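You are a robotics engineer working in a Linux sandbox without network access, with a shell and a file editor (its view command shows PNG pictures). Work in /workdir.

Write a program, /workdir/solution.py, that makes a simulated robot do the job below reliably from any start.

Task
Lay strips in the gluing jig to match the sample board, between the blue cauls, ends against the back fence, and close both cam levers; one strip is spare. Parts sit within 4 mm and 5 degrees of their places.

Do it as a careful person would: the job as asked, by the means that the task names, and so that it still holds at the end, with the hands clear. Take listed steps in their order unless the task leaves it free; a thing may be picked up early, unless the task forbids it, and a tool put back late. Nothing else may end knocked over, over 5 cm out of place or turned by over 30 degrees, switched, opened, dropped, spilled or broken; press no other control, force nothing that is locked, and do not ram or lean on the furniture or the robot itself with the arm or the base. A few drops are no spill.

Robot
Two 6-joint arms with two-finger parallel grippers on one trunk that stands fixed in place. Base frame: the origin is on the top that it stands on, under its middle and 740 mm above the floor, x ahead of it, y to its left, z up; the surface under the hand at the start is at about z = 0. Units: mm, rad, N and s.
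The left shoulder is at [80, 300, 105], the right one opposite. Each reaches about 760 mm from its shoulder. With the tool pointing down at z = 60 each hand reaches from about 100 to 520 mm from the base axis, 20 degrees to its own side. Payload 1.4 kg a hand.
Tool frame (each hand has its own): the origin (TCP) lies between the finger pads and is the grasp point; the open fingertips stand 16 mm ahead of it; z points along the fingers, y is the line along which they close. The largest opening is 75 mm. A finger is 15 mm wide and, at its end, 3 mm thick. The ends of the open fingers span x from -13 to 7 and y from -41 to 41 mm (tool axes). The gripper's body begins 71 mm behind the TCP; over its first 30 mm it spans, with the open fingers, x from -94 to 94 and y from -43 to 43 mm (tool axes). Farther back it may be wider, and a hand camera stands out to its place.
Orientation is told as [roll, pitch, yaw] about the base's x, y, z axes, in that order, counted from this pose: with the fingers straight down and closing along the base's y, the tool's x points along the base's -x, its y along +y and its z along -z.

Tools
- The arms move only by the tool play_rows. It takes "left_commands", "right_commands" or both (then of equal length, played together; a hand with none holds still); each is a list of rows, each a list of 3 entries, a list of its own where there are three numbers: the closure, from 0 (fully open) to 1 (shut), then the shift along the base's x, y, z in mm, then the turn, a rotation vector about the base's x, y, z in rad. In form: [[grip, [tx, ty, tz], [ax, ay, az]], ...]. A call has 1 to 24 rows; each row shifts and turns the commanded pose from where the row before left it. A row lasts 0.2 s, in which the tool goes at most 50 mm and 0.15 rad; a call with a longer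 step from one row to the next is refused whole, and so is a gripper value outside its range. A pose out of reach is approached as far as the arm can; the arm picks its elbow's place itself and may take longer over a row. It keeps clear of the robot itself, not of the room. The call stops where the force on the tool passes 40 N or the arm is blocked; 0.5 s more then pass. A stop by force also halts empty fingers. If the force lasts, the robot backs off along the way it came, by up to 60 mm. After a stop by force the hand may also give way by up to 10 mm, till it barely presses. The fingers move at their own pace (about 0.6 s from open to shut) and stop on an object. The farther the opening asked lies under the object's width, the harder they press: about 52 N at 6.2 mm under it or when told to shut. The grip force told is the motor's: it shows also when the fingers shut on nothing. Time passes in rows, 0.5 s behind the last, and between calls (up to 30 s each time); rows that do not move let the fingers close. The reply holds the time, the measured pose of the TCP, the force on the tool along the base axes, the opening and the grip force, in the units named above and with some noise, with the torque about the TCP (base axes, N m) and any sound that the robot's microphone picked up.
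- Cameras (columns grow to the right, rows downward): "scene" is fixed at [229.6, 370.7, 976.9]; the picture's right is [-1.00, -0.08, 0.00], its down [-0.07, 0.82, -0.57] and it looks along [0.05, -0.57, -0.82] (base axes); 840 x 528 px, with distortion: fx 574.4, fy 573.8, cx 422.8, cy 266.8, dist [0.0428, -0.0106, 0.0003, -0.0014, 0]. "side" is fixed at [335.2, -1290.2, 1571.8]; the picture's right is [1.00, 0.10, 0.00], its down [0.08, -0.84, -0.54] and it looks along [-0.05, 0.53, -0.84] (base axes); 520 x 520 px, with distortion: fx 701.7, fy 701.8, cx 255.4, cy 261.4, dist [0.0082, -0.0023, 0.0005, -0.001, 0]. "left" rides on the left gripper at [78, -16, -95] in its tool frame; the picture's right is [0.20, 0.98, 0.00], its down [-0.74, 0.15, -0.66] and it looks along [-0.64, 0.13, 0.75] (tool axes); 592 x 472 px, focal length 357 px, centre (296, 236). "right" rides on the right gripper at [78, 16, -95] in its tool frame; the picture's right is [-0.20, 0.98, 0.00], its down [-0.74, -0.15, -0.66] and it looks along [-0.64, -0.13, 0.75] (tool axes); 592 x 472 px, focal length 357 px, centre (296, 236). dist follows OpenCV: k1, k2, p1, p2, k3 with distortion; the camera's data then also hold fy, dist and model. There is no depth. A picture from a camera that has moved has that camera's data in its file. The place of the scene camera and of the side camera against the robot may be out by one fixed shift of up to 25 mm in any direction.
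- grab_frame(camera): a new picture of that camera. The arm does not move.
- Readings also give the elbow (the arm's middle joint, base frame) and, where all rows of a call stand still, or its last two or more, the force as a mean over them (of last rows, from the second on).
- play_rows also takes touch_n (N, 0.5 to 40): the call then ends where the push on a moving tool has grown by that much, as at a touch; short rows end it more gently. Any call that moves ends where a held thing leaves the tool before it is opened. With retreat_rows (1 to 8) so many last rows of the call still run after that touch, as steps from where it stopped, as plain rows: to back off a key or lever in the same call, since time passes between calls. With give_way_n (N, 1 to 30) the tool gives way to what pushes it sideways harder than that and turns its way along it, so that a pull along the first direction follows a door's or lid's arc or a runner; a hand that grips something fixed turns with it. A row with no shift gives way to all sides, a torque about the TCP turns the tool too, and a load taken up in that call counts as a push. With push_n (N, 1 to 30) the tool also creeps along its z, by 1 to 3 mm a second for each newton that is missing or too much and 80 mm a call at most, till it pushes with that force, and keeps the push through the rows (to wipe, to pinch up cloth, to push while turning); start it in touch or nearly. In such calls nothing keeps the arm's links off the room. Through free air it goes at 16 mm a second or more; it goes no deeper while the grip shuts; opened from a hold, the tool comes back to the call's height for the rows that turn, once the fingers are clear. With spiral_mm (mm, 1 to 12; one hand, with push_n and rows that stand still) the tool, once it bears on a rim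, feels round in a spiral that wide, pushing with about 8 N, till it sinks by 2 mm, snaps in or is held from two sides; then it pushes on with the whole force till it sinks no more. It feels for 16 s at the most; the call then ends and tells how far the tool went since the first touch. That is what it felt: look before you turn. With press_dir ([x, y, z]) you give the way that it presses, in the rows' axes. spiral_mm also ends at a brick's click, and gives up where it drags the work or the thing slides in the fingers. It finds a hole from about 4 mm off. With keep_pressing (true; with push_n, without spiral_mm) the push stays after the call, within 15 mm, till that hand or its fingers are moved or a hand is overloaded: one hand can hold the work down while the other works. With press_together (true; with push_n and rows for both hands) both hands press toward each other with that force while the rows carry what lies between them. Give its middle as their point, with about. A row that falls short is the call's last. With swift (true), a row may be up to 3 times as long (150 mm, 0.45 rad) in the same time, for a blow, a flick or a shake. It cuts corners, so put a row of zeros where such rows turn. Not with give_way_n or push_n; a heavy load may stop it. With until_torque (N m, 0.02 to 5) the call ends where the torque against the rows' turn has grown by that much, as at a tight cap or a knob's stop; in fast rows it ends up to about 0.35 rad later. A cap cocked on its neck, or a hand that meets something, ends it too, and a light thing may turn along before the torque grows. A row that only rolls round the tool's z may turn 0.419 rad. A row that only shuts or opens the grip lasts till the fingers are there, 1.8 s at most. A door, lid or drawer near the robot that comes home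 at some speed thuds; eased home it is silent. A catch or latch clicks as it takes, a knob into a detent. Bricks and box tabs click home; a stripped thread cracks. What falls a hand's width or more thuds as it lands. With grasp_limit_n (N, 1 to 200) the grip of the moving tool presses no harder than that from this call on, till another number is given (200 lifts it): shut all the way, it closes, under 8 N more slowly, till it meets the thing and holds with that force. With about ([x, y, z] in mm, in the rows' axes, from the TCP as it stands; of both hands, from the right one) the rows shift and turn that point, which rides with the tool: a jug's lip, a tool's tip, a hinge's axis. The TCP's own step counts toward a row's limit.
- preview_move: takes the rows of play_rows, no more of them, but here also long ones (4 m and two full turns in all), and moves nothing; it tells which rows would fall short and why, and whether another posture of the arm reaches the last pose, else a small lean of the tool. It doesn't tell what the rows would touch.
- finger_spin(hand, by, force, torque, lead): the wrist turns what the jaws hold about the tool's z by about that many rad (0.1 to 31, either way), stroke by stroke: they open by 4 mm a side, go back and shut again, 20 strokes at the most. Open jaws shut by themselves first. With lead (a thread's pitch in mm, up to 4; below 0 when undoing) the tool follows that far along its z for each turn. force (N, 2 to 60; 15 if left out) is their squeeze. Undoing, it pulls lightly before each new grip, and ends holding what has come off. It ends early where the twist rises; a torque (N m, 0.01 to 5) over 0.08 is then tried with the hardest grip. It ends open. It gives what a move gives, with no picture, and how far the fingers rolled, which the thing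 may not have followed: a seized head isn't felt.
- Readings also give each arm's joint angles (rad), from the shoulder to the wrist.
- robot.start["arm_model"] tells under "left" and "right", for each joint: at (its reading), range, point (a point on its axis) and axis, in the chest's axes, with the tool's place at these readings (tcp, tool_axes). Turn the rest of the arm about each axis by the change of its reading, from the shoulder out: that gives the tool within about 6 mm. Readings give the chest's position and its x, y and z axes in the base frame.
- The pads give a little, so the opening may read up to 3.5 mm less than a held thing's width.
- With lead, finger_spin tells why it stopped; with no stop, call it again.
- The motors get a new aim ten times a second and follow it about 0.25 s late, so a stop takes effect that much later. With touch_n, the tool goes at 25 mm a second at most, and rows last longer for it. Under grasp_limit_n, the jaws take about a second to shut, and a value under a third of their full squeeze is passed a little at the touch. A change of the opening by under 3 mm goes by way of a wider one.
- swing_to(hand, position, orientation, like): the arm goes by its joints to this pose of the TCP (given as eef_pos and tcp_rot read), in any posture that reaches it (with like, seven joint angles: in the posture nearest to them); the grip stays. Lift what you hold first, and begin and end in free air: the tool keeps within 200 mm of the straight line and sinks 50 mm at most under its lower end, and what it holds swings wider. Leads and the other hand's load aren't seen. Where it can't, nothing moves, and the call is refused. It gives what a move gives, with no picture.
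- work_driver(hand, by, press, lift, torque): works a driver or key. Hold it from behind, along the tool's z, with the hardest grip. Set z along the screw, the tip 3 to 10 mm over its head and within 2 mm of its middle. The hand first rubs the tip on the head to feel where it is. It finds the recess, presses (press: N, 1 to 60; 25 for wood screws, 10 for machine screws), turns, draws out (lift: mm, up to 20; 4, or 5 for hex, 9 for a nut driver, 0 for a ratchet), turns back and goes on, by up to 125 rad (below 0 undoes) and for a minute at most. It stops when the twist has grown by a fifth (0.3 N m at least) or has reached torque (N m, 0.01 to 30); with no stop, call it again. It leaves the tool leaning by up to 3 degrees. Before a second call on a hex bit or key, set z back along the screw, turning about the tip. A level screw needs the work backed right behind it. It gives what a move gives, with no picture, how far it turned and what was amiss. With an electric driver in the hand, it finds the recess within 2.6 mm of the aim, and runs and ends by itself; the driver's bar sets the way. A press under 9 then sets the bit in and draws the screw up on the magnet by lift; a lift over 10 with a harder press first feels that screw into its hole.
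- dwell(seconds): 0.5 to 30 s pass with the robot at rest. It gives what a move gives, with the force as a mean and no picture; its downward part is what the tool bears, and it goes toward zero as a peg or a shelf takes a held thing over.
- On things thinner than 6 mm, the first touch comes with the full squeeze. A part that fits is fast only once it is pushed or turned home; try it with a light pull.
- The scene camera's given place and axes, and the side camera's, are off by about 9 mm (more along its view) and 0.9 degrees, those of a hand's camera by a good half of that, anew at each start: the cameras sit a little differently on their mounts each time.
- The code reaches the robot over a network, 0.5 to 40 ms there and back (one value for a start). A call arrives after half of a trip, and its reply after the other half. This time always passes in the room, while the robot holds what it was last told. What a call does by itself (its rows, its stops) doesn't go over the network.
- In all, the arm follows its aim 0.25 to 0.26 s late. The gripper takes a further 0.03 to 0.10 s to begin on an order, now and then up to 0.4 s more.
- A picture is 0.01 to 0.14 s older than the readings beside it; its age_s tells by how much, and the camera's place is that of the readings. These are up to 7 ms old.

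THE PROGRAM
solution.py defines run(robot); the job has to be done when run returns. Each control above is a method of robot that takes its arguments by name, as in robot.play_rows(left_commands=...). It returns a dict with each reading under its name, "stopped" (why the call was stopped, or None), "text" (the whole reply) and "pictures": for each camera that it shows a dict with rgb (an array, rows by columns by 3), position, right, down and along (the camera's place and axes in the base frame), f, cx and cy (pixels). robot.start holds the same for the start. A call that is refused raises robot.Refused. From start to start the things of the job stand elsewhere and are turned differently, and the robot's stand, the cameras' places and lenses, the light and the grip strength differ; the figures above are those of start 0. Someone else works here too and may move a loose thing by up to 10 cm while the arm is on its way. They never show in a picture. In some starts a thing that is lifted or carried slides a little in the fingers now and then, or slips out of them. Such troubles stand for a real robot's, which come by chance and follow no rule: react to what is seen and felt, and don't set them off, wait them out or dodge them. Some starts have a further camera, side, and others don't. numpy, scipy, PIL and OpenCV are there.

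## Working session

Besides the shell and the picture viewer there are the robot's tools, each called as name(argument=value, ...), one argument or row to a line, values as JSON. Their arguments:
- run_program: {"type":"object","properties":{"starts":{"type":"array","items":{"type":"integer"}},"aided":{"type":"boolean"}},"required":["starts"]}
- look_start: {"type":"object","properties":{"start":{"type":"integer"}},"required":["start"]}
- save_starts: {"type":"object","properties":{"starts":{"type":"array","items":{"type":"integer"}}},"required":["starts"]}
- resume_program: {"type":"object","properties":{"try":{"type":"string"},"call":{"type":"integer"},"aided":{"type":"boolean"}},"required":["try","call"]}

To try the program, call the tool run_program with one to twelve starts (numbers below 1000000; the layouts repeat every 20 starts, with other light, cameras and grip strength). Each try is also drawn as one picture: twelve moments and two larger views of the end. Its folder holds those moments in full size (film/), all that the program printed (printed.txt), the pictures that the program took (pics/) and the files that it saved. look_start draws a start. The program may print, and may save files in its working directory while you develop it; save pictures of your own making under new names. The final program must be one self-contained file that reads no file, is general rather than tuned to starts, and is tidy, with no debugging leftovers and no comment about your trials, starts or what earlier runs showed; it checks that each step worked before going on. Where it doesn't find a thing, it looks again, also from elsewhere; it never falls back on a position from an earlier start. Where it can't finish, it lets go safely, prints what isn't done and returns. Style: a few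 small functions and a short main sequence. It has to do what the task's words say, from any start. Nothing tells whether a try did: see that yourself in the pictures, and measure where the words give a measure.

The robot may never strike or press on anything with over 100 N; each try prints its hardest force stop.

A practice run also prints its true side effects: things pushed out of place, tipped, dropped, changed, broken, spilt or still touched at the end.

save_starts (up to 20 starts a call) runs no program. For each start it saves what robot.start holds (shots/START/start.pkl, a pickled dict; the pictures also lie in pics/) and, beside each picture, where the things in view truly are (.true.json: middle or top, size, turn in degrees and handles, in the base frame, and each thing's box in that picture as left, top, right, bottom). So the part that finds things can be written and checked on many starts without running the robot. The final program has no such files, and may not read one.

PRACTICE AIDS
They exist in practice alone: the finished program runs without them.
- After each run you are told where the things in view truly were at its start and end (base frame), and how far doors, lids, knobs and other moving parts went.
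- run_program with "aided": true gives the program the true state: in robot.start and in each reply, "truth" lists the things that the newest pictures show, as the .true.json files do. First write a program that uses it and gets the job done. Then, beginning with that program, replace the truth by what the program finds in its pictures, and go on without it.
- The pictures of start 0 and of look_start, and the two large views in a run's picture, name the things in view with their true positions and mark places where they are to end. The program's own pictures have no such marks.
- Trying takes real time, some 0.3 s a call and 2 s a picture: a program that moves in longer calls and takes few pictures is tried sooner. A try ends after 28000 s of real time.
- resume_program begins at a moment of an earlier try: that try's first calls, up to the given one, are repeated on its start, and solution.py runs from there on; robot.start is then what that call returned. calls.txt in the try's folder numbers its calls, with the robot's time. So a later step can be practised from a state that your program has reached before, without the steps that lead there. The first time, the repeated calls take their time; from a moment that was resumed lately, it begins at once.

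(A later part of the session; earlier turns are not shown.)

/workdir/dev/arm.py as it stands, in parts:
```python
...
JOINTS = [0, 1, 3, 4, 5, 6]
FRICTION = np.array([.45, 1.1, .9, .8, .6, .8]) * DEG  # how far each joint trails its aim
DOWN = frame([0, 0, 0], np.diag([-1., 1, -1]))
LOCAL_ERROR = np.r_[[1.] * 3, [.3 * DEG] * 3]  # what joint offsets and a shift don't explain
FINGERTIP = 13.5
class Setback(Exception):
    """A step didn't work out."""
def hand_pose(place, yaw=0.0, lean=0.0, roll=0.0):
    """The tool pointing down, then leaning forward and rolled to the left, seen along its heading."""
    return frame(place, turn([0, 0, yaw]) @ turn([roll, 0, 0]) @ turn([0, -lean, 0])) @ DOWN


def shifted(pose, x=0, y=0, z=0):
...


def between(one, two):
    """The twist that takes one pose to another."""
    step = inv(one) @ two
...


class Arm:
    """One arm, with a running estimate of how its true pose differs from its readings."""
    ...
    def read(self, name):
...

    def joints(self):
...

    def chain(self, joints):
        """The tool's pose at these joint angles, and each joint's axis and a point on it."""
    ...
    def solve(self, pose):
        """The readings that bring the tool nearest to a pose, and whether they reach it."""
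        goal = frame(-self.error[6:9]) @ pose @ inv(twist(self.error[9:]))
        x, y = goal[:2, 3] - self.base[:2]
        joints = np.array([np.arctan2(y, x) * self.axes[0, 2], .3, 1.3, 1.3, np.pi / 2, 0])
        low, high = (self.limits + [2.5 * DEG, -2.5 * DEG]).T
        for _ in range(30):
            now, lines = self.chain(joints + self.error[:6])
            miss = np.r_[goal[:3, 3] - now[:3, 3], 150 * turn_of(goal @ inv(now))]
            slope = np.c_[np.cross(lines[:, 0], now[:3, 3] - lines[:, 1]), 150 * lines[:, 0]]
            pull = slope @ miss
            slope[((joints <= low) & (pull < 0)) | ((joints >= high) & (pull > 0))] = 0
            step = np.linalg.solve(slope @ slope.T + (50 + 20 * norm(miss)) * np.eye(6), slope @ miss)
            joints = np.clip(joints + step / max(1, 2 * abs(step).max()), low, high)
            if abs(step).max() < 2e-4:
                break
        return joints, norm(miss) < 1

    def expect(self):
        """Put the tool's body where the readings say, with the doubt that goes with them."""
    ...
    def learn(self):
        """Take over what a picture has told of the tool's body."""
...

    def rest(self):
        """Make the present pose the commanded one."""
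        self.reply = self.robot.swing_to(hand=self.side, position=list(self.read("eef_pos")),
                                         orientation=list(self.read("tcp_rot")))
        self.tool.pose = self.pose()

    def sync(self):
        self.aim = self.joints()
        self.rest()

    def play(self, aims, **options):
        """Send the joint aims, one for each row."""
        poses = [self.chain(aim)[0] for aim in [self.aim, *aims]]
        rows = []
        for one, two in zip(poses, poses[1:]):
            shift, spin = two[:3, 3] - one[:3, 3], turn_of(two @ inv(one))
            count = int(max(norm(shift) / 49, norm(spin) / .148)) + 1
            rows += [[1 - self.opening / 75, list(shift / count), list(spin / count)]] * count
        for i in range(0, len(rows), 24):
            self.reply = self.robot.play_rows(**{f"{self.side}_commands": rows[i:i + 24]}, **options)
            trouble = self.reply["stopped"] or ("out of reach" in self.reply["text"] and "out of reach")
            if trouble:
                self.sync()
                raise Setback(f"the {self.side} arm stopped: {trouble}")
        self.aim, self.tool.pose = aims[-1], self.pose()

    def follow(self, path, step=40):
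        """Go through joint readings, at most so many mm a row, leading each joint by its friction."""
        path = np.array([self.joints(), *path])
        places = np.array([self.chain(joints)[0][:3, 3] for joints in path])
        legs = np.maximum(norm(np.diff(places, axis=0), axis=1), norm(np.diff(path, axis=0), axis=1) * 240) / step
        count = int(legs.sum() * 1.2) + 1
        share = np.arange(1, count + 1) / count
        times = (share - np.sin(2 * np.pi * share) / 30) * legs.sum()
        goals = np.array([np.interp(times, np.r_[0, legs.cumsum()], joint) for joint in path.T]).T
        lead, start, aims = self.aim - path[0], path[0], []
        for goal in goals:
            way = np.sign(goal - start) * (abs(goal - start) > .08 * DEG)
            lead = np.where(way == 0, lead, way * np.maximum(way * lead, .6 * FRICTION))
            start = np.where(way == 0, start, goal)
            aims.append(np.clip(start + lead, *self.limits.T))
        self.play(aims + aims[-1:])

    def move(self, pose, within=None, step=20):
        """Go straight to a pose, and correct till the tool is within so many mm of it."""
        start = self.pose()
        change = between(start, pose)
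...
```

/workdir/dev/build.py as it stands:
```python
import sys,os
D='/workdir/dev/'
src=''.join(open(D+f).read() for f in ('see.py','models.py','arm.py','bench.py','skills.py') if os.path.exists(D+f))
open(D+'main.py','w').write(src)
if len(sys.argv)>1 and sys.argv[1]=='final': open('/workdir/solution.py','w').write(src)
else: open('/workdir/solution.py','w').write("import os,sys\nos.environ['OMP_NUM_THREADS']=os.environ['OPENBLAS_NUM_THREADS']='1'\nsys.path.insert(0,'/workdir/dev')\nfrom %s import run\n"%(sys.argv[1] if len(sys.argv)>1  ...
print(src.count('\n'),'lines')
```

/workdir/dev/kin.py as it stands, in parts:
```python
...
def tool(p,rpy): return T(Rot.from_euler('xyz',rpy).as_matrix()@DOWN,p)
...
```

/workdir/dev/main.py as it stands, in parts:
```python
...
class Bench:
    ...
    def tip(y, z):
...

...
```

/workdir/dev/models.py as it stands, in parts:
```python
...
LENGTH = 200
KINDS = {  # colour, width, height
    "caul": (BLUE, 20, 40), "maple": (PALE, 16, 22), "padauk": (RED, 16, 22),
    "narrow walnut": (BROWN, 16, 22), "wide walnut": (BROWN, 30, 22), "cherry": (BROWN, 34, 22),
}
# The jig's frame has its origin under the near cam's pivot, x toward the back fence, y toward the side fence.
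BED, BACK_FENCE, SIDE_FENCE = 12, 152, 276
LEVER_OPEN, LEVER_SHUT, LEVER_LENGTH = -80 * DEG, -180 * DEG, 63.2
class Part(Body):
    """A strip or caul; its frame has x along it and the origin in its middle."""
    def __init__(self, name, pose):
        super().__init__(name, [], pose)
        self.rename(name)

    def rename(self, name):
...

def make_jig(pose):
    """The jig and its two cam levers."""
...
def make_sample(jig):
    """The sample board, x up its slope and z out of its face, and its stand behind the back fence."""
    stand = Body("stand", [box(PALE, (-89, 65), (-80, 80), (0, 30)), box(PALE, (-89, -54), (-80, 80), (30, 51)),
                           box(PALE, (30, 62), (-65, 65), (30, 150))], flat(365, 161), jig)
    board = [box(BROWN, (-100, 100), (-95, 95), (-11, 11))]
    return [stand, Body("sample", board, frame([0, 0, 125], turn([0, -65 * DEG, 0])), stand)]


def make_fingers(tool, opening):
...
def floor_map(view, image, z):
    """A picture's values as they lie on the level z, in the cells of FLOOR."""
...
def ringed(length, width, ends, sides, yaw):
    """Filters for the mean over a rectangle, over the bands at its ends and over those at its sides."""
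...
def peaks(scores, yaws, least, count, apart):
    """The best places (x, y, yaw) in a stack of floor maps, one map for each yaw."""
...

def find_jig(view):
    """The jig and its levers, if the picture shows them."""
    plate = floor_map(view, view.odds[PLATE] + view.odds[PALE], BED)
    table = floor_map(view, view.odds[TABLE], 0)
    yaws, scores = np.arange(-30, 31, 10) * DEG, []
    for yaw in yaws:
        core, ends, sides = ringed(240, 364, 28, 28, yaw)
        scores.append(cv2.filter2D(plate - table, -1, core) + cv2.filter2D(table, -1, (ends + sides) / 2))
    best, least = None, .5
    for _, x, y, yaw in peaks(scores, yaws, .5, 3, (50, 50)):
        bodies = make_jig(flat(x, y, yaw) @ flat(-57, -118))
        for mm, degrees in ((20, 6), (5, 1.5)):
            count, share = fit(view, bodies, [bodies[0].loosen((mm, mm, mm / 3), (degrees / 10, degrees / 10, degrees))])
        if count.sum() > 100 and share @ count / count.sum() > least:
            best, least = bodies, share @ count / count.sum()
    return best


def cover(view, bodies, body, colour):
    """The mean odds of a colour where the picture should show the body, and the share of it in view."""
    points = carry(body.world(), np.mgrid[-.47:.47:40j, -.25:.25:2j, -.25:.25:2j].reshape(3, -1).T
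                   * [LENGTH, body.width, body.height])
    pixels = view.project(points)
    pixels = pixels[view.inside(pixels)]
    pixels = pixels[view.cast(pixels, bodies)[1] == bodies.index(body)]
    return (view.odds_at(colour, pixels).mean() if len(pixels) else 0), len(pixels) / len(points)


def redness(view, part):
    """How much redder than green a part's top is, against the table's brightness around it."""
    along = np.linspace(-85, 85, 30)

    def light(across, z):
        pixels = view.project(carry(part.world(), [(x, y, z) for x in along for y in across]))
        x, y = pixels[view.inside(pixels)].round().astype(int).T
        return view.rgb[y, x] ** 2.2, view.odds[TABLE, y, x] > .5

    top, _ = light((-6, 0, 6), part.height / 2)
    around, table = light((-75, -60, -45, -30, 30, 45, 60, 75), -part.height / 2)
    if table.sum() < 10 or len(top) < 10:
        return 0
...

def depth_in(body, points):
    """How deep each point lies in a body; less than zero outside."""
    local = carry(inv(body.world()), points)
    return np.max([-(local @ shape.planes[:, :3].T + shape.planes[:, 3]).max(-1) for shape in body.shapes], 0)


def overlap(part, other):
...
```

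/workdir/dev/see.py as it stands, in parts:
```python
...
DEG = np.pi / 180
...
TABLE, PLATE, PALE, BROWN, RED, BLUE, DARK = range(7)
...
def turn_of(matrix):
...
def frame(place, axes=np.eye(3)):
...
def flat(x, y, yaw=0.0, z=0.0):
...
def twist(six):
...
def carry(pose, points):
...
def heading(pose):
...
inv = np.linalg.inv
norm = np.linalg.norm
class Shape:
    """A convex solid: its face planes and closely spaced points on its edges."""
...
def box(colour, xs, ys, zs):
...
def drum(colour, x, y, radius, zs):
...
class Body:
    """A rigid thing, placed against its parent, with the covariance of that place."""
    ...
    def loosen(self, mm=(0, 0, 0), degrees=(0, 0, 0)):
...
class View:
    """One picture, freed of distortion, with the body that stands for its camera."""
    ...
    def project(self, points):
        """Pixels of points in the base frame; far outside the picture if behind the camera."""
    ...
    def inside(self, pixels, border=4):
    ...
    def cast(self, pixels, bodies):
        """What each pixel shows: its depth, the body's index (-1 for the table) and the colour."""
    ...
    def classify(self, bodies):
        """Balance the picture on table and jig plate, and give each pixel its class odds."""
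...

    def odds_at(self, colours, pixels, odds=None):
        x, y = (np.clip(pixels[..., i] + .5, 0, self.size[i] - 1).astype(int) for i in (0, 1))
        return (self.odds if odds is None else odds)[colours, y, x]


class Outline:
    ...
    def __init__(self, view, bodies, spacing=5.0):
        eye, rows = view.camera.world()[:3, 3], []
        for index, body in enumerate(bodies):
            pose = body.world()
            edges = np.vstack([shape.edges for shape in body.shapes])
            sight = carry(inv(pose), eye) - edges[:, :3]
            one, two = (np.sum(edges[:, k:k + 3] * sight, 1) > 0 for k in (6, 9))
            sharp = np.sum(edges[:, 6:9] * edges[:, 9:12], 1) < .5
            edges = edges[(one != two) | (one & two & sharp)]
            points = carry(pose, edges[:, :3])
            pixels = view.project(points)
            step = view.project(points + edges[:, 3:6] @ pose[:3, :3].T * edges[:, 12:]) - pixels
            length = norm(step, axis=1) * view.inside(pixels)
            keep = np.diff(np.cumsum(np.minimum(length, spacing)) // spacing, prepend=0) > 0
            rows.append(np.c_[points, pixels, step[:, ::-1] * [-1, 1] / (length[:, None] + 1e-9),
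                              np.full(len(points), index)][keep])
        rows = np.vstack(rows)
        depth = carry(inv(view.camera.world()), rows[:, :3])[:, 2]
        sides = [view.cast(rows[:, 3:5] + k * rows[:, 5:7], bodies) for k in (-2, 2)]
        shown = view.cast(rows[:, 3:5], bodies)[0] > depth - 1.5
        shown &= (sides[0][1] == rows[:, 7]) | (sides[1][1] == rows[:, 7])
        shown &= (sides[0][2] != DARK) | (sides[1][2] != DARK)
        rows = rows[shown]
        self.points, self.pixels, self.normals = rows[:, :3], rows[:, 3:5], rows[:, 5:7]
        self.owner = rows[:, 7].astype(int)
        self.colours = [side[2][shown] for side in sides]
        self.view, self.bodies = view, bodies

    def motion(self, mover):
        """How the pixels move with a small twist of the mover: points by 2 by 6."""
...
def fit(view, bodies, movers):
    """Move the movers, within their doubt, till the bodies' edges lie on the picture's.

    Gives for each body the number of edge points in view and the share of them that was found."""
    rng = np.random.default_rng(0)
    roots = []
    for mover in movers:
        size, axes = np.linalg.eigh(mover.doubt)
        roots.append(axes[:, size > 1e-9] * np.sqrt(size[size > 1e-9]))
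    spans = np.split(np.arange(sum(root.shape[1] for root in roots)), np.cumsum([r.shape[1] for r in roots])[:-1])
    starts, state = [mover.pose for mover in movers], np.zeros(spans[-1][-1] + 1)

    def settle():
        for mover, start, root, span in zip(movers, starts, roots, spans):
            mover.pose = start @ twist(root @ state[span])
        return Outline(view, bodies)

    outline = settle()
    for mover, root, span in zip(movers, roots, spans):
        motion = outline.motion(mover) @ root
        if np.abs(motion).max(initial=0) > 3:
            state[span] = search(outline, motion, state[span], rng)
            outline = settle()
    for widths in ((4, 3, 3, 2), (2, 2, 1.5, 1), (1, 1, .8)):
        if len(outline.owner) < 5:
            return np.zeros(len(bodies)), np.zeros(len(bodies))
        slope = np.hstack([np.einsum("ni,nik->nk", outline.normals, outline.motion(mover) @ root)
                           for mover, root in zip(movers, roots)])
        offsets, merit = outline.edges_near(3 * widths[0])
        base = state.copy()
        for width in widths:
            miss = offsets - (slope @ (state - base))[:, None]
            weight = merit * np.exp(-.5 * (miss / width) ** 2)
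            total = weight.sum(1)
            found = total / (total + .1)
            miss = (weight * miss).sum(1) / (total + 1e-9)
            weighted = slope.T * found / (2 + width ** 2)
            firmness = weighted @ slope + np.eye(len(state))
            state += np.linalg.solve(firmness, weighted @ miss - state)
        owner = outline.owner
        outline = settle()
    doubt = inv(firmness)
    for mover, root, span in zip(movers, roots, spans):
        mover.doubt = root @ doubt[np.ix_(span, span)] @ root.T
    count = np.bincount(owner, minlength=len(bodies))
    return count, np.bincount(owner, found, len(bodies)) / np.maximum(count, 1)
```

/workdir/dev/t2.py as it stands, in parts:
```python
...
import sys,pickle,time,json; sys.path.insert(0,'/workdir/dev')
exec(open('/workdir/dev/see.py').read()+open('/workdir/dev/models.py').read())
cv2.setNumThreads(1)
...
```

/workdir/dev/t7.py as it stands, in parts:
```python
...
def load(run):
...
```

```bash
cd /workdir/dev; python3 - <<'EOF'
s=open('see.py').read()
s=s.replace('''        self.view, self.bodies = view, bodies

''','''        self.view, self.bodies, self.found = view, bodies, np.zeros(len(rows))

    def support(self, *bodies, where=True):
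        """How many edge points of these bodies are in view, and the share of them that a fit found."""
        found = self.found[np.isin(self.owner, [self.bodies.index(body) for body in bodies]) & where]
        return len(found), found.sum() / max(len(found), 1)

''')
s=s.replace('''    """Move the movers, within their doubt, till the bodies' edges lie on the picture's.

    Gives for each body the number of edge points in view and the share of them that was found."""''','''    """Move the movers, within their doubt, till the bodies' edges lie on the picture's; give the outline."""''')
s=s.replace('''        if len(outline.owner) < 5:
            return np.zeros(len(bodies)), np.zeros(len(bodies))
''','''        outline = settle()
        if len(outline.owner) < 5:
            return outline
''')
s=s.replace('''            state[span] = search(outline, motion, state[span], rng)
            outline = settle()
''','''            state[span] = search(outline, motion, state[span], rng)
            outline = settle()
''')
s=s.replace('''            found = total / (total + .1)
''','''            outline.found = total / (total + .1)
''').replace("slope.T * found /","slope.T * outline.found /")
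s=s.replace('''        owner = outline.owner
        outline = settle()
    doubt = inv(firmness)
    for mover, root, span in zip(movers, roots, spans):
        mover.doubt = root @ doubt[np.ix_(span, span)] @ root.T
    count = np.bincount(owner, minlength=len(bodies))
    return count, np.bincount(owner, found, len(bodies)) / np.maximum(count, 1)
''','''    for mover, start, root, span in zip(movers, starts, roots, spans):
        mover.pose = start @ twist(root @ state[span])
        mover.doubt = root @ inv(firmness)[np.ix_(span, span)] @ root.T
    return outline
''')
s=s.replace('''    def odds_at(self''','''    def tone_at(self, points):
        """The middle tone of the picture at these points of the base frame."""
        pixels = self.project(points)
        x, y = pixels[self.inside(pixels)].round().astype(int).T
        return np.median(self.tone[y, x], 0) if len(x) else np.zeros(3)

    def odds_at(self''')
open('see.py','w').write(s)

s=open('models.py').read()
s=s[:s.index('def find_jig')]+'''def find_jig(view):
    """The jig and its levers, if the picture shows them."""
    plate = floor_map(view, view.odds[PLATE] + view.odds[PALE], BED)
    table = floor_map(view, view.odds[TABLE], 0)
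    yaws, scores = np.arange(-30, 31, 10) * DEG, []
    for yaw in yaws:
        core, ends, sides = ringed(240, 364, 28, 28, yaw)
        scores.append(cv2.filter2D(plate - table, -1, core) + cv2.filter2D(table, -1, (ends + sides) / 2))
    best, least = None, .5
    for _, x, y, yaw in peaks(scores, yaws, .5, 3, (50, 50)):
        bodies = make_jig(flat(x, y, yaw) @ flat(-56, -118))
        for mm, degrees in ((20, 6), (5, 1.5)):
            bodies[0].loosen((mm, mm, mm / 3), (degrees / 10, degrees / 10, degrees))
            count, share = fit(view, bodies, bodies[:1]).support(*bodies)
        if count > 100 and share > least:
            best, least = bodies, share
    return best


def read_sample(view, board):
    """The kinds of strip across the sample board, if the picture shows them clearly."""
    tones = np.array([view.tone_at(carry(board.world(), [(x, y, 11) for x in range(-60, 95, 5)]))
                      for y in np.arange(BOARD / 2 - .5, -BOARD / 2, -1)])
    tones -= np.median(tones[tones[:, 2] >= np.percentile(tones[:, 2], 80)], 0)
    best = {0: (0, [])}
    for start in range(BOARD):
        for name, tone in STRIPE_TONES.items() if start in best else ():
            end = start + KINDS[name][1]
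            misfit = np.minimum(np.sum(((tones[start:end] - tone) / (.07, .25, .17)) ** 2, 1), 9).sum()
            best[end] = min(best.get(end, (np.inf,)), (best[start][0] + misfit, best[start][1] + [name]))
    misfit, names = best[BOARD]
    view.misfit = misfit / BOARD
    return names if misfit < 4 * BOARD else None


def cover(view, bodies, part, colours):
    """The mean odds of some colours where the picture should show a part, and the share of it in view."""
    points = carry(part.world(), np.mgrid[-.47:.47:40j, -.25:.25:2j, -.25:.25:2j].reshape(3, -1).T
                   * [LENGTH, part.width, part.height])
    pixels = view.project(points)
    pixels = pixels[view.inside(pixels)]
    pixels = pixels[view.cast(pixels, bodies)[1] == bodies.index(part)]
    return sum(view.odds_at(colour, pixels).sum() for colour in colours) / max(len(pixels), 1), len(pixels) / len(points)


def looks_real(view, outline, part):
    """Whether a fitted part has its own colour, sharp edges, an end, and bench on both sides."""
    filled, shown = cover(view, outline.bodies, part, [part.colour])
    local = carry(inv(part.world()), outline.points)
    ends = [outline.support(part, where=way * local[:, 0] > LENGTH / 2 - 1) for way in (-1, 1)]
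    end = max(share if count > 1 else 0 for count, share in ends)
    beside = []
    for way in (-1, 1):
        pixels = view.project(carry(part.world(), [(x, way * (part.width / 2 + d), -part.height / 2)
                                                   for x in range(-90, 91, 10) for d in (4, 8, 14, 22, 30)]))
        pixels = pixels[view.inside(pixels)]
        colours = view.cast(pixels, outline.bodies)[2]
        odds = view.odds_at(colours, pixels)[colours <= PLATE]
        beside.append(odds.mean() if len(odds) > 5 else 1)
    part.dbg = (outline.support(part)[1], filled, shown, end, min(beside), max(beside))
    return shown > .3 and filled > .4 and outline.support(part)[1] > .55 and end > .3 and min(beside) > .3


def find_parts(view, bodies):
    """The parts that a picture shows besides the known bodies."""
    pixels = np.mgrid[0:view.size[1]:3, 0:view.size[0]:3][::-1].transpose(1, 2, 0)
    _, owner, colours = (a.reshape(pixels.shape[:2]) for a in view.cast(pixels.reshape(-1, 2), bodies))
    fixtures = [index for index, body in enumerate(bodies) if body.name in ("stand", "sample", "fingers")]
    yaws, guesses = np.arange(0, 180, 5) * DEG, []
    for name in ("caul", "maple", "padauk", "narrow walnut", "wide walnut"):
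        colour, width, height = KINDS[name]
        known = cv2.dilate(((colours == colour) | np.isin(owner, fixtures)).astype(np.uint8), np.ones((2, 2)))
        odds = view.odds[colour] * (1 - cv2.resize(known, tuple(view.size)))
        levels = [floor_map(view, odds, z) for z in (2, height / 2, height - 2)]
        solid = (np.min(levels, 0) + np.mean(levels, 0)) / 2
        if cv2.blur(solid, (3, 3)).max() > .5:
            filters = [ringed(LENGTH, width, 14, 8, yaw) for yaw in yaws]
            scores = [cv2.filter2D(solid, -1, core - .6 * ends - .6 * sides) for core, ends, sides in filters]
            guesses += [(*peak, name) for peak in peaks(scores, yaws, .25, 7, (150, 14))]
    found = []
    for _, x, y, yaw, name in sorted(guesses, reverse=True):
        part = Part(name, flat(x, y, yaw, KINDS[name][2] / 2)).loosen((8, 3, 0), (0, 0, 2))
        near = [body for body in bodies + found
                if not isinstance(body, Part) or norm(body.world()[:3, 3] - part.pose[:3, 3]) < 230]
        if any(isinstance(body, Part) and overlap(part, body) > 5 for body in near):
            continue
        if looks_real(view, fit(view, near + [part], [part]), part):
            top = view.tone_at(carry(part.world(), [(x, 0, part.height / 2) for x in range(-90, 91, 5)]))
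            if name == "wide walnut" and top @ (10.7, -1.6, 1.7) > 4.45:
                part.rename("cherry")
            found.append(part)
    return found


'''+s[s.index('def depth_in'):]
s=s.replace('''# The jig's frame has''','''STRIPE_TONES = {  # in the sample, counted from maple
    "maple": (0, 0, 0), "padauk": (.77, .5, -1.15), "cherry": (.4, .44, -.69),
    "wide walnut": (.3, .36, -1.13), "narrow walnut": (.3, .36, -1.13),
}
BOARD = 190
# The jig's frame has''').replace("(-95, 95)","(-BOARD / 2, BOARD / 2)")
open('models.py','w').write(s)

s=open('arm.py').read()
s=s.replace('''FRICTION = np.array([.45, 1.1, .9, .8, .6, .8]) * DEG  # how far each joint trails its aim
''','''LEADS = np.array([[-.3, -.95, -.8, -.65, -.45, -.65], [.3, .85, .5, .5, .45, .65]]) * DEG  # against joint friction
SLACK = np.array([.08, .08, .08, .15, .15, .3]) * DEG  # joint errors too small to correct
''')
s=s.replace('''        low, high = (self.limits + [2.5 * DEG, -2.5 * DEG]).T
''','''        low, high = (self.limits + [2.5 * DEG, -2.5 * DEG]).T
        low[2] = 20 * DEG
''')
a=s.index("    def rest(self)"); 
s=s[:a]+'''    def sync(self):
        """Make the present pose the commanded one."""
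        self.aim = self.joints()
        try:
            self.reply = self.robot.swing_to(hand=self.side, position=list(self.read("eef_pos")),
                                             orientation=list(self.read("tcp_rot")))
        except self.robot.Refused:
            pass
        self.tool.pose = self.pose()

    def play(self, aims, **options):
        """Send the joint aims, one for each row."""
        poses = [self.chain(aim)[0] for aim in [self.aim, *aims]]
        rows = []
        for one, two in zip(poses, poses[1:]):
            shift, spin = two[:3, 3] - one[:3, 3], turn_of(two @ inv(one))
            count = int(max(norm(shift) / 49, norm(spin) / .148)) + 1
            rows += [[1 - self.opening / 75, list(shift / count), list(spin / count)]] * count
        for i in range(0, len(rows), 24):
            self.reply = self.robot.play_rows(**{f"{self.side}_commands": rows[i:i + 24]}, **options)
            trouble = self.reply["stopped"] or ("out of reach" in self.reply["text"] and "out of reach")
            if trouble:
                self.sync()
                raise Setback(f"the {self.side} arm: {trouble}")
        self.aim, self.tool.pose = aims[-1], self.pose()

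    def follow(self, path, step=35):
        """Go through joint readings, at most so many mm a row, leading each joint by its friction."""
        path = np.array([self.joints(), *path])
        path = np.vstack([np.linspace(a, b, 6, endpoint=False) for a, b in zip(path, path[1:])] + [path[-1]])
        places, change = np.array([self.chain(joints)[0][:3, 3] for joints in path]), np.diff(path, axis=0)
        elbow_pace = .07 * np.maximum(path[1:, 2] - 10 * DEG, 8 * DEG)  # a nearly straight elbow strays if hurried
        legs = np.max([norm(np.diff(places, axis=0), axis=1) / step, norm(change, axis=1) * 240 / step,
                       abs(change[:, 2]) / elbow_pace], 0)
        count = int(legs.sum() * 1.2) + 1
        share = np.arange(1, count + 1) / count
        times = (share - np.sin(2 * np.pi * share) / 30) * legs.sum()
        goals = np.array([np.interp(times, np.r_[0, legs.cumsum()], joint) for joint in path.T]).T
        lead, start, aims = np.clip(self.aim - path[0], *(2.2 * LEADS)), path[0], []
        for goal in goals:
            lead = np.where(goal > start + SLACK, np.maximum(lead, LEADS[1]), lead)
            lead = np.where(goal < start - SLACK, np.minimum(lead, LEADS[0]), lead)
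            start = np.where(abs(goal - start) > SLACK, goal, start)
            aims.append(np.clip(start + lead, *self.limits.T))
        self.play(aims + aims[-1:] * (3 if path[-1, 2] < 45 * DEG else 1))

    def move(self, pose, within=None, step=20):
        """Go straight to a pose, and correct till the tool is within so many mm of it."""
        start = self.pose()
        change = between(start, pose)
        count = int(norm(change[:3]) / 20) + 1
        path = [self.solve(start @ twist(change * k / count))[0] for k in range(1, count + 1)]
        self.follow(path, step)
        for _ in range(4 if within else 0):
            if norm(between(self.pose(), self.pose(path[-1])) * [1, 1, 1, 50, 50, 50]) > within:
                self.follow(path[-1:], step)

    def shove(self, shift):
        """Move the aim on by a shift, so that the soft arm presses that way; give how far the tool went."""
        start = self.pose()
        change = self.solve(frame(shift) @ start)[0] - self.solve(start)[0]
        self.play([np.clip(self.aim + change * share, *self.limits.T) for share in (.33, .67, 1, 1)])
        return (self.pose()[:3, 3] - start[:3, 3]) @ shift / norm(shift)

    def grip(self, opening, **options):
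        """Set the fingers and give the width that they come to."""
        self.opening = float(np.clip(opening, 0, 75))
        self.play([self.aim] * 4, **options)
        return float(self.read("width"))
'''
open('arm.py','w').write(s)
EOF
cat > bench.py <<'EOF'


# ---------------------------------------------------------------- the bench as the robot knows it

def skin(shapes):
    return np.vstack([shape.edges[::6, :3] for shape in shapes] + [shape.corners for shape in shapes])


HAND_SKIN = np.r_[np.mgrid[-94:12:9j, -45:45:8j, -71:-101:2j].reshape(3, -1).T,
                  np.mgrid[12:98:7j, -36:36:6j, -75:-115:2j].reshape(3, -1).T,
                  np.mgrid[-75:30:3j, -45:45:3j, -140:-240:3j].reshape(3, -1).T]


def hand_points(opening, held=None):
    """Points all over the gripper and what it holds, in the tool's frame."""
    shapes = make_fingers(None, opening).shapes
    fingers = [Shape(DARK, np.r_[tip.corners + [0, 0, 2.5], root.corners]) for tip, root in (shapes[:2], shapes[2:])]
    return np.vstack([HAND_SKIN, skin(fingers)] + ([carry(held.pose, skin(held.shapes))] if held else []))


def clearance(points, bodies, table=0):
    """The least distance from the points to the bodies and to the level given for the table."""
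    return -max([table - points[..., 2].min()] + [depth_in(body, points).max() for body in bodies])


class Bench:
    """The arms, the jig, the sample and the parts, each as it was last seen."""

    def __init__(self, robot):
        self.robot, self.arms = robot, [Arm(robot, side) for side in ("left", "right")]
        self.fixtures, self.parts, self.cameras = [], [], {}
        self.fixed_cameras = [name for name in ("scene", "side") if name in robot.start["pictures"]]
        posts = [drum(DARK, *arm.base[:2], 52, (0, 200)) for arm in self.arms] + [drum(DARK, 0, 0, 58, (0, 400))]
        self.posts = Body("robot", posts, np.eye(4))

    def bodies(self):
        return self.fixtures + self.parts

    def obstacles(self, arm, but=None):
        hands = [Body("hand", [box(DARK, (-94, 98), (-60, 60), (-260, 14))], other.pose())
                 for other in self.arms if other is not arm]
        return [body for body in [self.posts] + hands + self.bodies() if body is not but]

    def hand_view(self, arm):
        picture = self.robot.grab_frame(camera=arm.side)["pictures"][arm.side]
        arm.expect()
        view = View(dict(picture, rgb=picture["rgb"][:405]), arm.camera)
        view.fingers = make_fingers(arm.tool, arm.read("width"))
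        view.classify(self.bodies() + [view.fingers])
        return view

    def fixed_view(self, name):
        picture = self.robot.grab_frame(camera=name)["pictures"][name]
        axes = Rotation.from_matrix(np.transpose([picture[key] for key in ("right", "down", "along")])).as_matrix()
        view = View(picture, self.cameras.get(name) or Body(name, [], frame(picture["position"], axes)))
        view.classify(self.bodies())
        return view

    def calibrate(self, arm):
        """Find the hand camera's place on the gripper from where it sees the fingers."""
        for opening in (35, 75):
            arm.grip(opening)
            view = self.hand_view(arm)
            view.odds[DARK] = np.clip((-.25 - view.tone[..., 2]) / .3, 0, 1) * (abs(view.tone[..., 0] - .1) < .25)
            view.odds[TABLE] = 1 - view.odds[DARK]
            fit(view, [view.fingers], [arm.camera])
        arm.calibrated = True

    def look(self, arm, also=(), search=False):
        """Take a picture with the hand; correct the hand and the parts in it, and forget those that are gone."""
        view = self.hand_view(arm)
        bodies = self.bodies() + [view.fingers]
        shown = {part: cover(view, bodies, part, [])[1] for part in self.parts}
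        movers = [arm.tool, *also] + [part.loosen((1.5, 1, 0), (0, 0, .4)) for part in self.parts if shown[part] > .1]
        before = [(body.pose, body.doubt) for body in movers]
        view.outline = fit(view, bodies, movers)
        count, share = view.outline.support(self.fixtures[0])
        if count > 100 and share < .45:
            for body, (body.pose, body.doubt) in zip(movers, before):
                pass
            arm.doubt[9:, 9:] += np.diag(6 * LOCAL_ERROR) ** 2
            arm.expect()
            view.outline = fit(view, bodies, movers)
        if view.outline.support(*self.bodies())[1] > .4:
            arm.learn()
        arm.tool.pose = arm.pose()
        gone = [part for part in self.parts if shown[part] > .35 and part.parent is None
                and view.outline.support(part)[0] > 20 and view.outline.support(part)[1] < .35]
        self.parts = [part for part in self.parts if part not in gone]
        if gone or search:
            self.parts += find_parts(view, self.bodies() + [view.fingers])
        return view

    def survey(self, name):
        """Take a picture with a fixed camera, and bring the list of parts up to date."""
        view = self.fixed_view(name)
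        if name not in self.cameras:
            seen = find_jig(view)
            if seen is None:
                return None
            view.camera.pose = self.fixtures[0].pose @ inv(seen[0].pose) @ view.camera.pose
            self.cameras[name] = view.camera.loosen((10, 10, 10), (.5, .5, .5))
            view.classify(self.bodies())
        fit(view, self.bodies(), [view.camera])
        self.parts = [part for part in self.parts if cover(view, self.bodies(), part, [TABLE])[0] < .5]
        self.parts += [part.loosen((5, 4, 0), (0, 0, 1.5)) for part in find_parts(view, self.bodies())]
        return view

    def travel(self, arm, goal, margin=22):
        """Go to joint readings on the shortest way that keeps clear, drawing the arm in where needed."""
        points = np.r_[hand_points(arm.opening, arm.held), hand_points(arm.read("width"))]
        obstacles = self.obstacles(arm, arm.held)
        drawn = [[q + share * (arm.tucked - q) * [0, 1, 1, 1, 1, 0] for share in (0, .25, .5, .75, 1)]
                 for q in (arm.joints(), goal)]
        ways = [np.array([drawn[0][0], one, two, goal]) for one in drawn[0] for two in drawn[1]]
        ways.sort(key=lambda way: norm(np.diff(way, axis=0), axis=1).sum())

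        def room_at(joints):
            return clearance(carry(arm.pose(joints), points), obstacles, 30)

        ends = [(q, room_at(q) - 3) for q in (arm.joints(), goal)]

        def spare(way):
            steps = np.vstack([np.linspace(a, b, int(norm(b - a) / .07) + 1, endpoint=False)
                               for a, b in zip(way, way[1:])])
            return min(room_at(q) - min(margin, *(room + 40 * norm(q - end) for end, room in ends)) for q in steps)

        way = next((way for way in ways if spare(way) >= 0), None)
        arm.follow((max(ways, key=spare) if way is None else way)[1:])

    def park(self, arm):
        """Draw an arm in and turn it a little to its own side."""
        bearing = 35 * DEG * np.sign(arm.base[1])
        self.travel(arm, arm.solve(flat(*arm.base[:2], bearing) @ hand_pose([200, 0, 170], 0, 5 * DEG))[0])
EOF
cat > skills.py <<'EOF'


# ---------------------------------------------------------------- taking parts up and putting them down

class Unfinished(Exception):
    """The job can't be brought to its end."""


def grip_pose(part, back, lean, roll=0.0):
    """The tool's pose in a part's frame, gripping it so far behind its middle."""
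    depth = (16 if part.name == "caul" else 18) - 10 * abs(np.sin(roll))
    return hand_pose([-back, 0, part.height / 2 - depth + FINGERTIP], 0, lean, roll)


def backed(pose, mm):
    return pose @ frame([0, 0, -mm])


def plan_grasp(bench, arm, part, goal):
    """The cost of the easiest grasp that reaches a part, keeps clear and can set it down at the goal, and that grasp."""
    options = sorted((abs(back) / 25 + abs(lean - 3) / 8 + abs(roll) / 3 + flip / 3, flip, back, lean, roll)
                     for flip in (0, np.pi) for back in (-60, -40, -20, 0, 20, 40, 60, 80)
                     for lean in (-10, 0, 10, 18, 26) for roll in (-20, -10, 0, 10, 20))
    others, best = bench.obstacles(arm, part), (np.inf, None)
    hands = [(extra, hand_points(part.width + extra)) for extra in (28, 20, 15, 11)]
    for cost, flip, back, lean, roll in options:
        grip = grip_pose(part, back, lean * DEG, roll * DEG)
        pose, there = part.pose @ flat(0, 0, flip) @ grip, goal @ grip_pose(part, back, lean * DEG)
        if cost >= best[0] or norm(backed(pose, 140)[:2, 3] - arm.base[:2]) > 560:
            continue
        if clearance(carry(there, HAND_SKIN), [bench.posts]) < 15:
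            continue
        if not all(arm.solve(place)[1] for place in (backed(pose, 45), pose, shifted(there, z=45))):
            continue
        room, extra = max((min(extra / 2, clearance(carry(pose, points), others, -9) + 2), extra)
                          for extra, points in hands)
        cost += max(0, 9 - room) ** 2 / 8
        if room > 1 and cost < best[0]:
            best = cost, (flat(0, 0, flip), grip, part.width + extra)
    return best


def pick(bench, arm, part, goal):
    """Take a part up, looking at it twice on the way."""
    for back, height in ((40, 85), (0, 42)):
        grasp = plan_grasp(bench, arm, part, goal)[1]
        if grasp is None:
            raise Setback(f"no grasp reaches the {part.name}")
        flip, grip, opening = grasp
        part.pose, arm.opening = part.pose @ flip, 75 if back else opening
        bench.travel(arm, arm.solve(part.pose @ grip @ frame([back, 0, -height]))[0])
        part.loosen((3, 3, 0), (0, 0, 1))
        view = bench.look(arm, search=bool(back))
        if part not in bench.parts or view.outline.support(part)[1] < .35:
            raise Setback(f"the {part.name} isn't where it was")
    arm.move(backed(part.pose @ grip, 28), within=2)
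    arm.move(part.pose @ grip, within=2.5)
    width = arm.grip(0) + .7
    fits = [name for name, kind in KINDS.items() if kind[0] == part.colour and abs(kind[1] - width) < 2]
    if part.name not in fits:
        arm.grip(opening + 4)
        part.rename((fits + [part.name])[0])
        raise Setback(f"what the fingers closed on is {width:.0f} mm wide")
    local = inv(arm.pose()) @ part.pose
    along = local[:3, 0] * [1, 0, 1] / norm(local[[0, 2], 0])
    part.pose = frame(local[:3, 3] * [1, 0, 1], np.transpose([along, [0, 1, 0], np.cross(along, [0, 1, 0])]))
    part.parent, part.doubt, arm.held = arm.tool, np.zeros((6, 6)), part
    arm.move(backed(arm.pose(), 55))


def let_go(arm, level):
    """Open just enough to leave the held part where it stands, and draw the fingers out."""
    part, world = arm.held, arm.held.world()
    arm.held, part.parent, part.doubt = None, None, np.zeros((6, 6))
    part.pose = flat(*world[:2, 3], heading(world), level + part.height / 2)
    part.loosen((3, 2, 0), (0, 0, 1))
    arm.grip(part.width + 7)
    arm.move(shifted(arm.pose(), z=48))


def lower(bench, arm, goal):
    """Bring the held part to just above a goal, checking twice how it sits in the fingers."""
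    part = arm.held
    bench.travel(arm, arm.solve(shifted(goal, z=50) @ inv(part.pose))[0])
    part.loosen((3, .4, 1.5), (.7, 2, .4))
    bench.look(arm)
    arm.move(shifted(goal, z=42) @ inv(part.pose), within=3)
    arm.move(shifted(goal, z=5) @ inv(part.pose), within=2)
    bench.look(arm)


def free_spots(bench, arm, other, part):
    """Free places on the table that both arms reach well, the best first."""
    points, spots = skin(part.shapes), []
    for x, y, yaw in np.mgrid[150:451:30, -300:301:30, 0:360:30].reshape(3, -1).T:
        spot = flat(x, y, yaw * DEG, part.height / 2)
        away = [spot[:2, 3] - one.base[:2] for one in (arm, other)]
        cost = sum(max(norm(way), 330) / 20 for way in away) - 2 * away[0] @ spot[:2, 0] / norm(away[0])
        if 200 < min(map(norm, away)) and max(map(norm, away)) < 450:
            room = clearance(carry(spot, points), [bench.posts] + bench.bodies(), -99)
            spots += [(cost - min(room, 45) / 5, len(spots), spot)] * int(room > 15)
    return [spot for *_, spot in sorted(spots)]


def bring_near(bench, arm, part):
    """Have either arm move a part to where this one reaches it well."""
    plans = [(plan_grasp(bench, other, part, spot)[0], index, spot) for index, other in enumerate(bench.arms)
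             for spot in free_spots(bench, other, arm, part)[:1]]
    cost, index, spot = min(plans, default=(np.inf, 0, None))
    if cost == np.inf:
        return False
    other = bench.arms[index]
    if other is not arm:
        bench.park(arm)
    if not other.calibrated:
        bench.calibrate(other)
    pick(bench, other, part, spot)
    lower(bench, other, spot)
    other.move(spot @ inv(part.pose), step=10)
    let_go(other, 0)
    bench.park(other)
    return True


def search(bench, arm):
    """Look for parts, first with the fixed cameras, then with the hands from place to place."""
    yield
    for name in bench.fixed_cameras:
        bench.travel(arm, arm.solve(bench.fixtures[0].pose @ hand_pose([20, 120, 150], lean=10 * DEG))[0])
        yield bench.survey(name)
    for one in (arm, *(other for other in bench.arms if other is not arm)):
        if not one.calibrated:
            bench.park(arm)
            bench.calibrate(one)
        one.opening = 0
        for bearing in (-90, -60, -30, 0, 30, 60):
            outward = flat(*one.base[:2], -bearing * DEG * np.sign(one.base[1]))
            if one is arm or bearing >= 0:
                bench.travel(one, one.solve(outward @ hand_pose([260, 0, 190], lean=10 * DEG))[0])
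                yield bench.look(one, search=True)
        bench.park(one)


def fetch(bench, arm, slot, laid):
    """Take up the handiest loose part of the kind that a slot needs."""
    for _ in search(bench, arm):
        parts = [part for part in bench.parts if part.name == slot.name and part not in laid]
        costs = [plan_grasp(bench, arm, part, slot.pose)[0] for part in parts]
        if min(costs, default=np.inf) < np.inf:
            return pick(bench, arm, parts[np.argmin(costs)], slot.pose)
        if any(bring_near(bench, arm, part) for part in parts):
            return None
    raise Unfinished(f"no {slot.name} was found within reach")


# ---------------------------------------------------------------- filling the jig

def make_slots(jig, names):
    """Where each part is to lie, from the side fence on, and how wide a gap the fingers need beside it."""
    slots, y, beside = [], SIDE_FENCE, 28
    for name in ["caul", *names, "caul"]:
        _, width, height = KINDS[name]
        slots.append(Part(name, jig.pose @ flat(BACK_FENCE - LENGTH / 2, y - width / 2, 0, BED + height / 2)))
        slots[-1].gap = 10 if height > beside + 14 else 13 + (beside - height + 18) / 4
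        y, beside = y - width, height
    return slots


def offset(part, slot):
    """How far a part lies from a slot: along it, across it, and in degrees."""
    local = inv(slot.pose) @ part.world()
    return np.array([*local[:2, 3], (heading(local) / DEG + 90) % 180 - 90])


def part_in(bench, slot, laid):
    """The part of the right kind that lies in a slot or just beside it."""
    return next((part for part in bench.parts if part.name == slot.name and part.parent is None and part not in laid
                 and np.all(abs(offset(part, slot) + [0, 12, 0]) < [25, 18, 10])), None)


def lay(bench, arm, slot):
    """Lower the held part beside its slot, slide it against the back fence and let go."""
    part = arm.held
    lower(bench, arm, slot.pose @ flat(-12, -slot.gap))
    arm.move(slot.pose @ flat(4, -slot.gap) @ inv(part.pose), step=8)
    for _ in range(4):
        if arm.shove(5 * slot.pose[:3, 0]) < 2 and offset(part, slot)[0] > -4:
            break
    let_go(arm, BED)
    arm.grip(0)
    bench.look(arm)


def fingertips(pose, place, roll=0.0):
    """The tool's pose that puts the shut fingertips at a place in some frame."""
    return backed(pose @ hand_pose(place, roll=roll), FINGERTIP)


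def push_sideways(bench, arm, part, slot):
    """Push a laid part against its neighbour with the tips of the shut fingers."""
    roll = 15 * DEG if part.width < part.height else 0
    side = offset(part, slot)[1]

    def tips(y, z):
        return fingertips(slot.pose, [-8, y - part.width / 2 - 3, z - part.height / 2], roll)

    arm.opening = 0
    bench.travel(arm, arm.solve(tips(side - 9, part.height + 14))[0])
    arm.move(tips(side - 9, part.height + 8), within=2.5)
    arm.move(tips(side - 8, 5), within=2.5)
    arm.move(tips(2, 5), step=8)
    arm.shove(5 * slot.pose[:3, 1])
    arm.move(tips(-6, 6))
    arm.move(tips(-9, 60))
    part.pose = slot.pose @ flat(offset(part, slot)[0], 0)


def drag_lengthways(bench, arm, part, slot):
    """Press on a laid part's top with the shut fingers and drag it to the back fence."""
    short, side, _ = offset(part, slot)
    arm.opening = 0
    bench.travel(arm, arm.solve(fingertips(slot.pose, [0, side, part.height / 2 + 30]))[0])
    bench.look(arm)
    arm.move(fingertips(slot.pose, [0, offset(part, slot)[1], part.height / 2 + 5]), within=2)
    arm.move(shifted(arm.pose(), z=-6))
    arm.shove([0, 0, -8])
    gone = 0
    for _ in range(6):
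        if gone < 2 - short:
            gone += arm.shove(6 * slot.pose[:3, 0])
    arm.move(shifted(arm.pose(), z=45))
    part.pose = slot.pose @ flat(0, side)


def inspect(bench, arm, slot):
    """Look across the jig at a slot, so that the ends of the parts show well."""
    arm.opening = 0
    views = [arm.solve(slot.pose @ flat(0, 0, yaw) @ hand_pose([-25, 0, 85])) for yaw in (90 * DEG, -90 * DEG)]
    bench.travel(arm, min(views, key=lambda view: (not view[1], abs(view[0][5])))[0])
    return bench.look(arm)


def fill_step(bench, arm, slots):
    """Do the next thing that the first unfinished slot needs; true once all are right."""
    laid = []
    for slot in slots:
        part = part_in(bench, slot, laid)
        if part is None:
            return lay(bench, arm, slot) if arm.held else fetch(bench, arm, slot, laid)
        short, side, skew = offset(part, slot)
        if arm.held is None and part.nudges < 4 and (side < -4 or abs(skew) > 2 or short < -2.8):
            part.nudges += 1
            (push_sideways if side < -4 or abs(skew) > 2 else drag_lengthways)(bench, arm, part, slot)
            part.loosen((2, 2, 0), (0, 0, 1))
            return inspect(bench, arm, slot) is None
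        laid.append(part)
    return True


# ---------------------------------------------------------------- the levers

def lever_angle(lever):
    return (heading(lever.pose) + 1.5 * np.pi) % (2 * np.pi) - 1.5 * np.pi


def shut_step(bench, arm, lever):
    """Swing a lever shut by its handle; true once it is seen shut."""
    def over(angle, z):
        return lever.parent.pose @ hand_pose(carry(flat(*lever.pose[:2, 3], angle), [LEVER_LENGTH, 0, z]))

    arm.opening = 50
    bench.travel(arm, arm.solve(over(lever_angle(lever), 125))[0])
    bench.look(arm, also=[lever.loosen(degrees=(0, 0, 8))])
    angle = lever_angle(lever)
    print("lever", angle / DEG)
    if angle < LEVER_SHUT + 5 * DEG:
        return True
    arm.move(over(angle, 103), within=3)
    arm.move(over(angle, 76), within=3)
    arm.grip(0, grasp_limit_n=6)
    for angle in np.arange(angle - 15 * DEG, LEVER_SHUT - 20 * DEG, -10 * DEG):
        arm.move(over(angle, 76), step=10)
        x, y, _ = carry(inv(lever.parent.pose), arm.pose()[:3, 3]) - lever.pose[:3, 3]
        print(round(angle / DEG), round(np.arctan2(y, x) / DEG), round(np.hypot(x, y)), arm.read("force"), arm.read("width"))
    lever.pose = flat(*lever.pose[:2, 3], np.arctan2(y, x))
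    arm.sync()
    arm.grip(45, grasp_limit_n=200)
    arm.move(shifted(arm.pose(), z=45))
    return False


# ---------------------------------------------------------------- the job

def recover(bench):
    """After a setback, find out what the hands still hold and lift them."""
    for arm in bench.arms:
        if arm.held and arm.grip(0) < arm.held.width - 4:
            bench.parts.remove(arm.held)
            arm.held = None
        if arm.pose()[2, 3] < 70:
            arm.move(backed(arm.pose(), 50))


def keep_at(bench, step, what, tries):
    """Repeat a step till it says that nothing is left to do."""
    for _ in range(tries):
        try:
            if step():
                return
        except Setback as trouble:
            print("setback:", trouble)
            recover(bench)
    raise Unfinished(what)


def set_up(bench):
    """Find the jig, choose the arm that works at it, and tie the cameras to the jig."""
    for arm in bench.arms:
        arm.sync()
    jig = next(filter(None, (find_jig(bench.fixed_view(name)) for name in bench.fixed_cameras)), None)
    if jig is None:
        raise Unfinished("the jig wasn't found")
    jig[0].pose, jig[0].doubt = flat(*jig[0].pose[:2, 3], heading(jig[0].pose)), np.zeros((6, 6))
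    bench.fixtures = jig + make_sample(jig[0])
    arm, other = sorted(bench.arms, key=lambda arm: norm(carry(jig[0].pose, [52, 130, 0]) - arm.base))
    bench.park(other)
    bench.travel(arm, arm.solve(jig[0].pose @ hand_pose([10, 130, 130], lean=5 * DEG))[0])
    bench.calibrate(arm)
    bench.look(arm, also=[jig[0].loosen((16, 16, 0), (0, 0, 1))])
    bench.look(arm)
    return arm


def study_sample(bench, arm):
    for name in bench.fixed_cameras:
        view = bench.survey(name)
        names = view and read_sample(view, bench.fixtures[-1])
        if names:
            return names
    raise Unfinished("the sample board couldn't be read")


def run(robot):
    bench = Bench(robot)
    try:
        arm = set_up(bench)
        slots = make_slots(bench.fixtures[0], study_sample(bench, arm))
        keep_at(bench, lambda: fill_step(bench, arm, slots), "the jig isn't filled", 70)
        for lever in bench.fixtures[1:3]:
            keep_at(bench, lambda: shut_step(bench, arm, lever), "a lever isn't shut", 4)
        bench.park(arm)
        print("done")
    except Unfinished as reason:
        print("not done:", reason)
EOF
python3 - <<'EOF'
s=open('/workdir/dev/models.py').read()
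s=s.replace('''        super().__init__(name, [], pose)
        self.rename(name)''','''        super().__init__(name, [], pose)
        self.nudges = 0
        self.rename(name)''')
open('/workdir/dev/models.py','w').write(s)
EOF
python3 build.py; cat > t11.py <<'EOF'
from t10 import *
ORDER=['wide walnut','maple','padauk','maple','cherry','maple','padauk','maple','wide walnut']
mf=[]
for i,camn,v,B,P in views():
    names=read_sample(v,B[-1]); mf.append(round(v.misfit,1))
    if names!=ORDER: print(i,camn,names,v.misfit)
    if camn!='scene': continue
    class R: start=pickle.load(open(f'/workdir/shots/{i}/start.pkl','rb'))
    b=Bench(R); b.fixtures=B; U=[]
    for p in P:
        if all(norm(p.pose[:2,3]-u.pose[:2,3])>5 for u in U): U.append(p)
    b.parts=U; a,o=sorted(b.arms,key=lambda arm: norm(carry(B[0].pose,[52,130,0])-arm.base)); t=time.time(); out=[]
    br=35*DEG*np.sign(o.base[1]); q=o.solve(flat(*o.base[:2],br)@hand_pose([200,0,170],0,5*DEG))[0]; o.joints=lambda q=q:q
    for s in make_slots(B[0],ORDER):
        C=[p for p in b.parts if p.name==s.name]; c=[plan_grasp(b,a,p,s.pose)[0] for p in C]; p=C[np.argmin(c)]
        out.append(f"{min(c):.0f}"+(f"{p.name[:4]}{p.pose[:2,3].round().astype(int).tolist()}" if min(c)>9 else ''))
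        if min(c)==np.inf:
            out.append(str([[round(plan_grasp(b,x,p,sp)[0],1) for sp in free_spots(b,x,a,p)[:1]] for x in (a,o)]))
        b.parts.remove(p)
    print(i,len(U),*out,f'{time.time()-t:.0f}s')
print(mf)
EOF
python3 t11.py
```

```text
1191 lines
0 1 0 1 0 1 1 0 6 2 7 1 3 7s
1 1 0 1 0 1 1 0 5 3 8 1 3 9s
2 1 0 1 0 1 4 0 4 5 infmapl[572, 262] [[inf], [2.7]] 5 3 13s
3 1 0 1 1 2 2 1 7 5 infmapl[601, 123] [[inf], [4.5]] 4 2 12s
4 1 0 1 1 1 1 0 4 3 13mapl[547, 153] 1 2 6s
5 1 0 1 1 1 1 0 3 4 infmapl[558, 53] [[inf], [3.9]] 2 3 10s
6 1 0 0 0 2 1 0 3 3 13mapl[634, -22] 1 6 8s
7 1 0 1 1 2 1 0 2 2 7 1 2 6s
8 scene None 4.358804008441519
8 1 0 1 0 0 1 0 3 2 3 1 1 5s
8 side None 4.184267186166135
9 1 1 1 0 1 2 0 2 4 5 2 1 7s
10 scene None 4.099229246964977
10 1 0 1 1 3 1 0 6 3 infmapl[604, 97] [[inf], [6.3]] 2 1 11s
11 1 0 1 0 1 1 0 4 3 7 1 2 6s
12 1 1 1 1 3 1 0 2 9 6 2 2 6s
13 1 1 1 1 2 1 0 4 2 8 1 2 4s
14 scene None 4.057149653891684
14 1 0 0 0 0 1 0 2 2 2 1 2 3s
14 side ['wide walnut', 'maple', 'padauk', 'maple', 'cherry', 'maple', 'padauk', 'narrow walnut', 'wide walnut'] 3.886433765837193
15 scene ['wide walnut', 'maple', 'padauk', 'maple', 'cherry', 'maple', 'padauk', 'narrow walnut', 'wide walnut'] 3.290844042802989
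15 1 1 1 0 1 1 0 2 2 3 2 1 4s
16 1 0 0 0 1 1 0 4 3 8 2 12caul[554, -104] 4s
17 1 0 0 0 2 0 1 5 3 8 2 5 5s
18 1 0 1 0 2 1 0 3 6 8 2 5 7s
19 1 0 1 0 3 1 0 6 3 9 1 6 6s
[np.float64(2.0), np.float64(2.8), np.float64(2.2), np.float64(2.3), np.float64(1.8), np.float64(1.9), np.float64(1.9), np.float64(2.7), np.float64(2.5), np.float64(1.8), np.float64(2.2), np.float64(2.0), np.float64(1.9), np.float64(2.5), np.float64(2.0), np.float64(2.5), np.float64(4.4), np.float64(4.2), np.float64(2.1), np.float64(2.3), np.float64(4.1), np.float64(3.1), np.float64(2.4), np.float64(1.9), np.float64(3.9), np.float64(3.3), np.float64(1.8), np.float64(3.1), np.float64(4.1), np.float64(3.9), np.float64(3.3), np.float64(3.5), np.float64(2.0), np.float64(2.9), np.float64(2.1), np.float64(2.0), np.float64(1.9), np.float64(2.8), np.float64(2.3), np.float64(1.8)]
```

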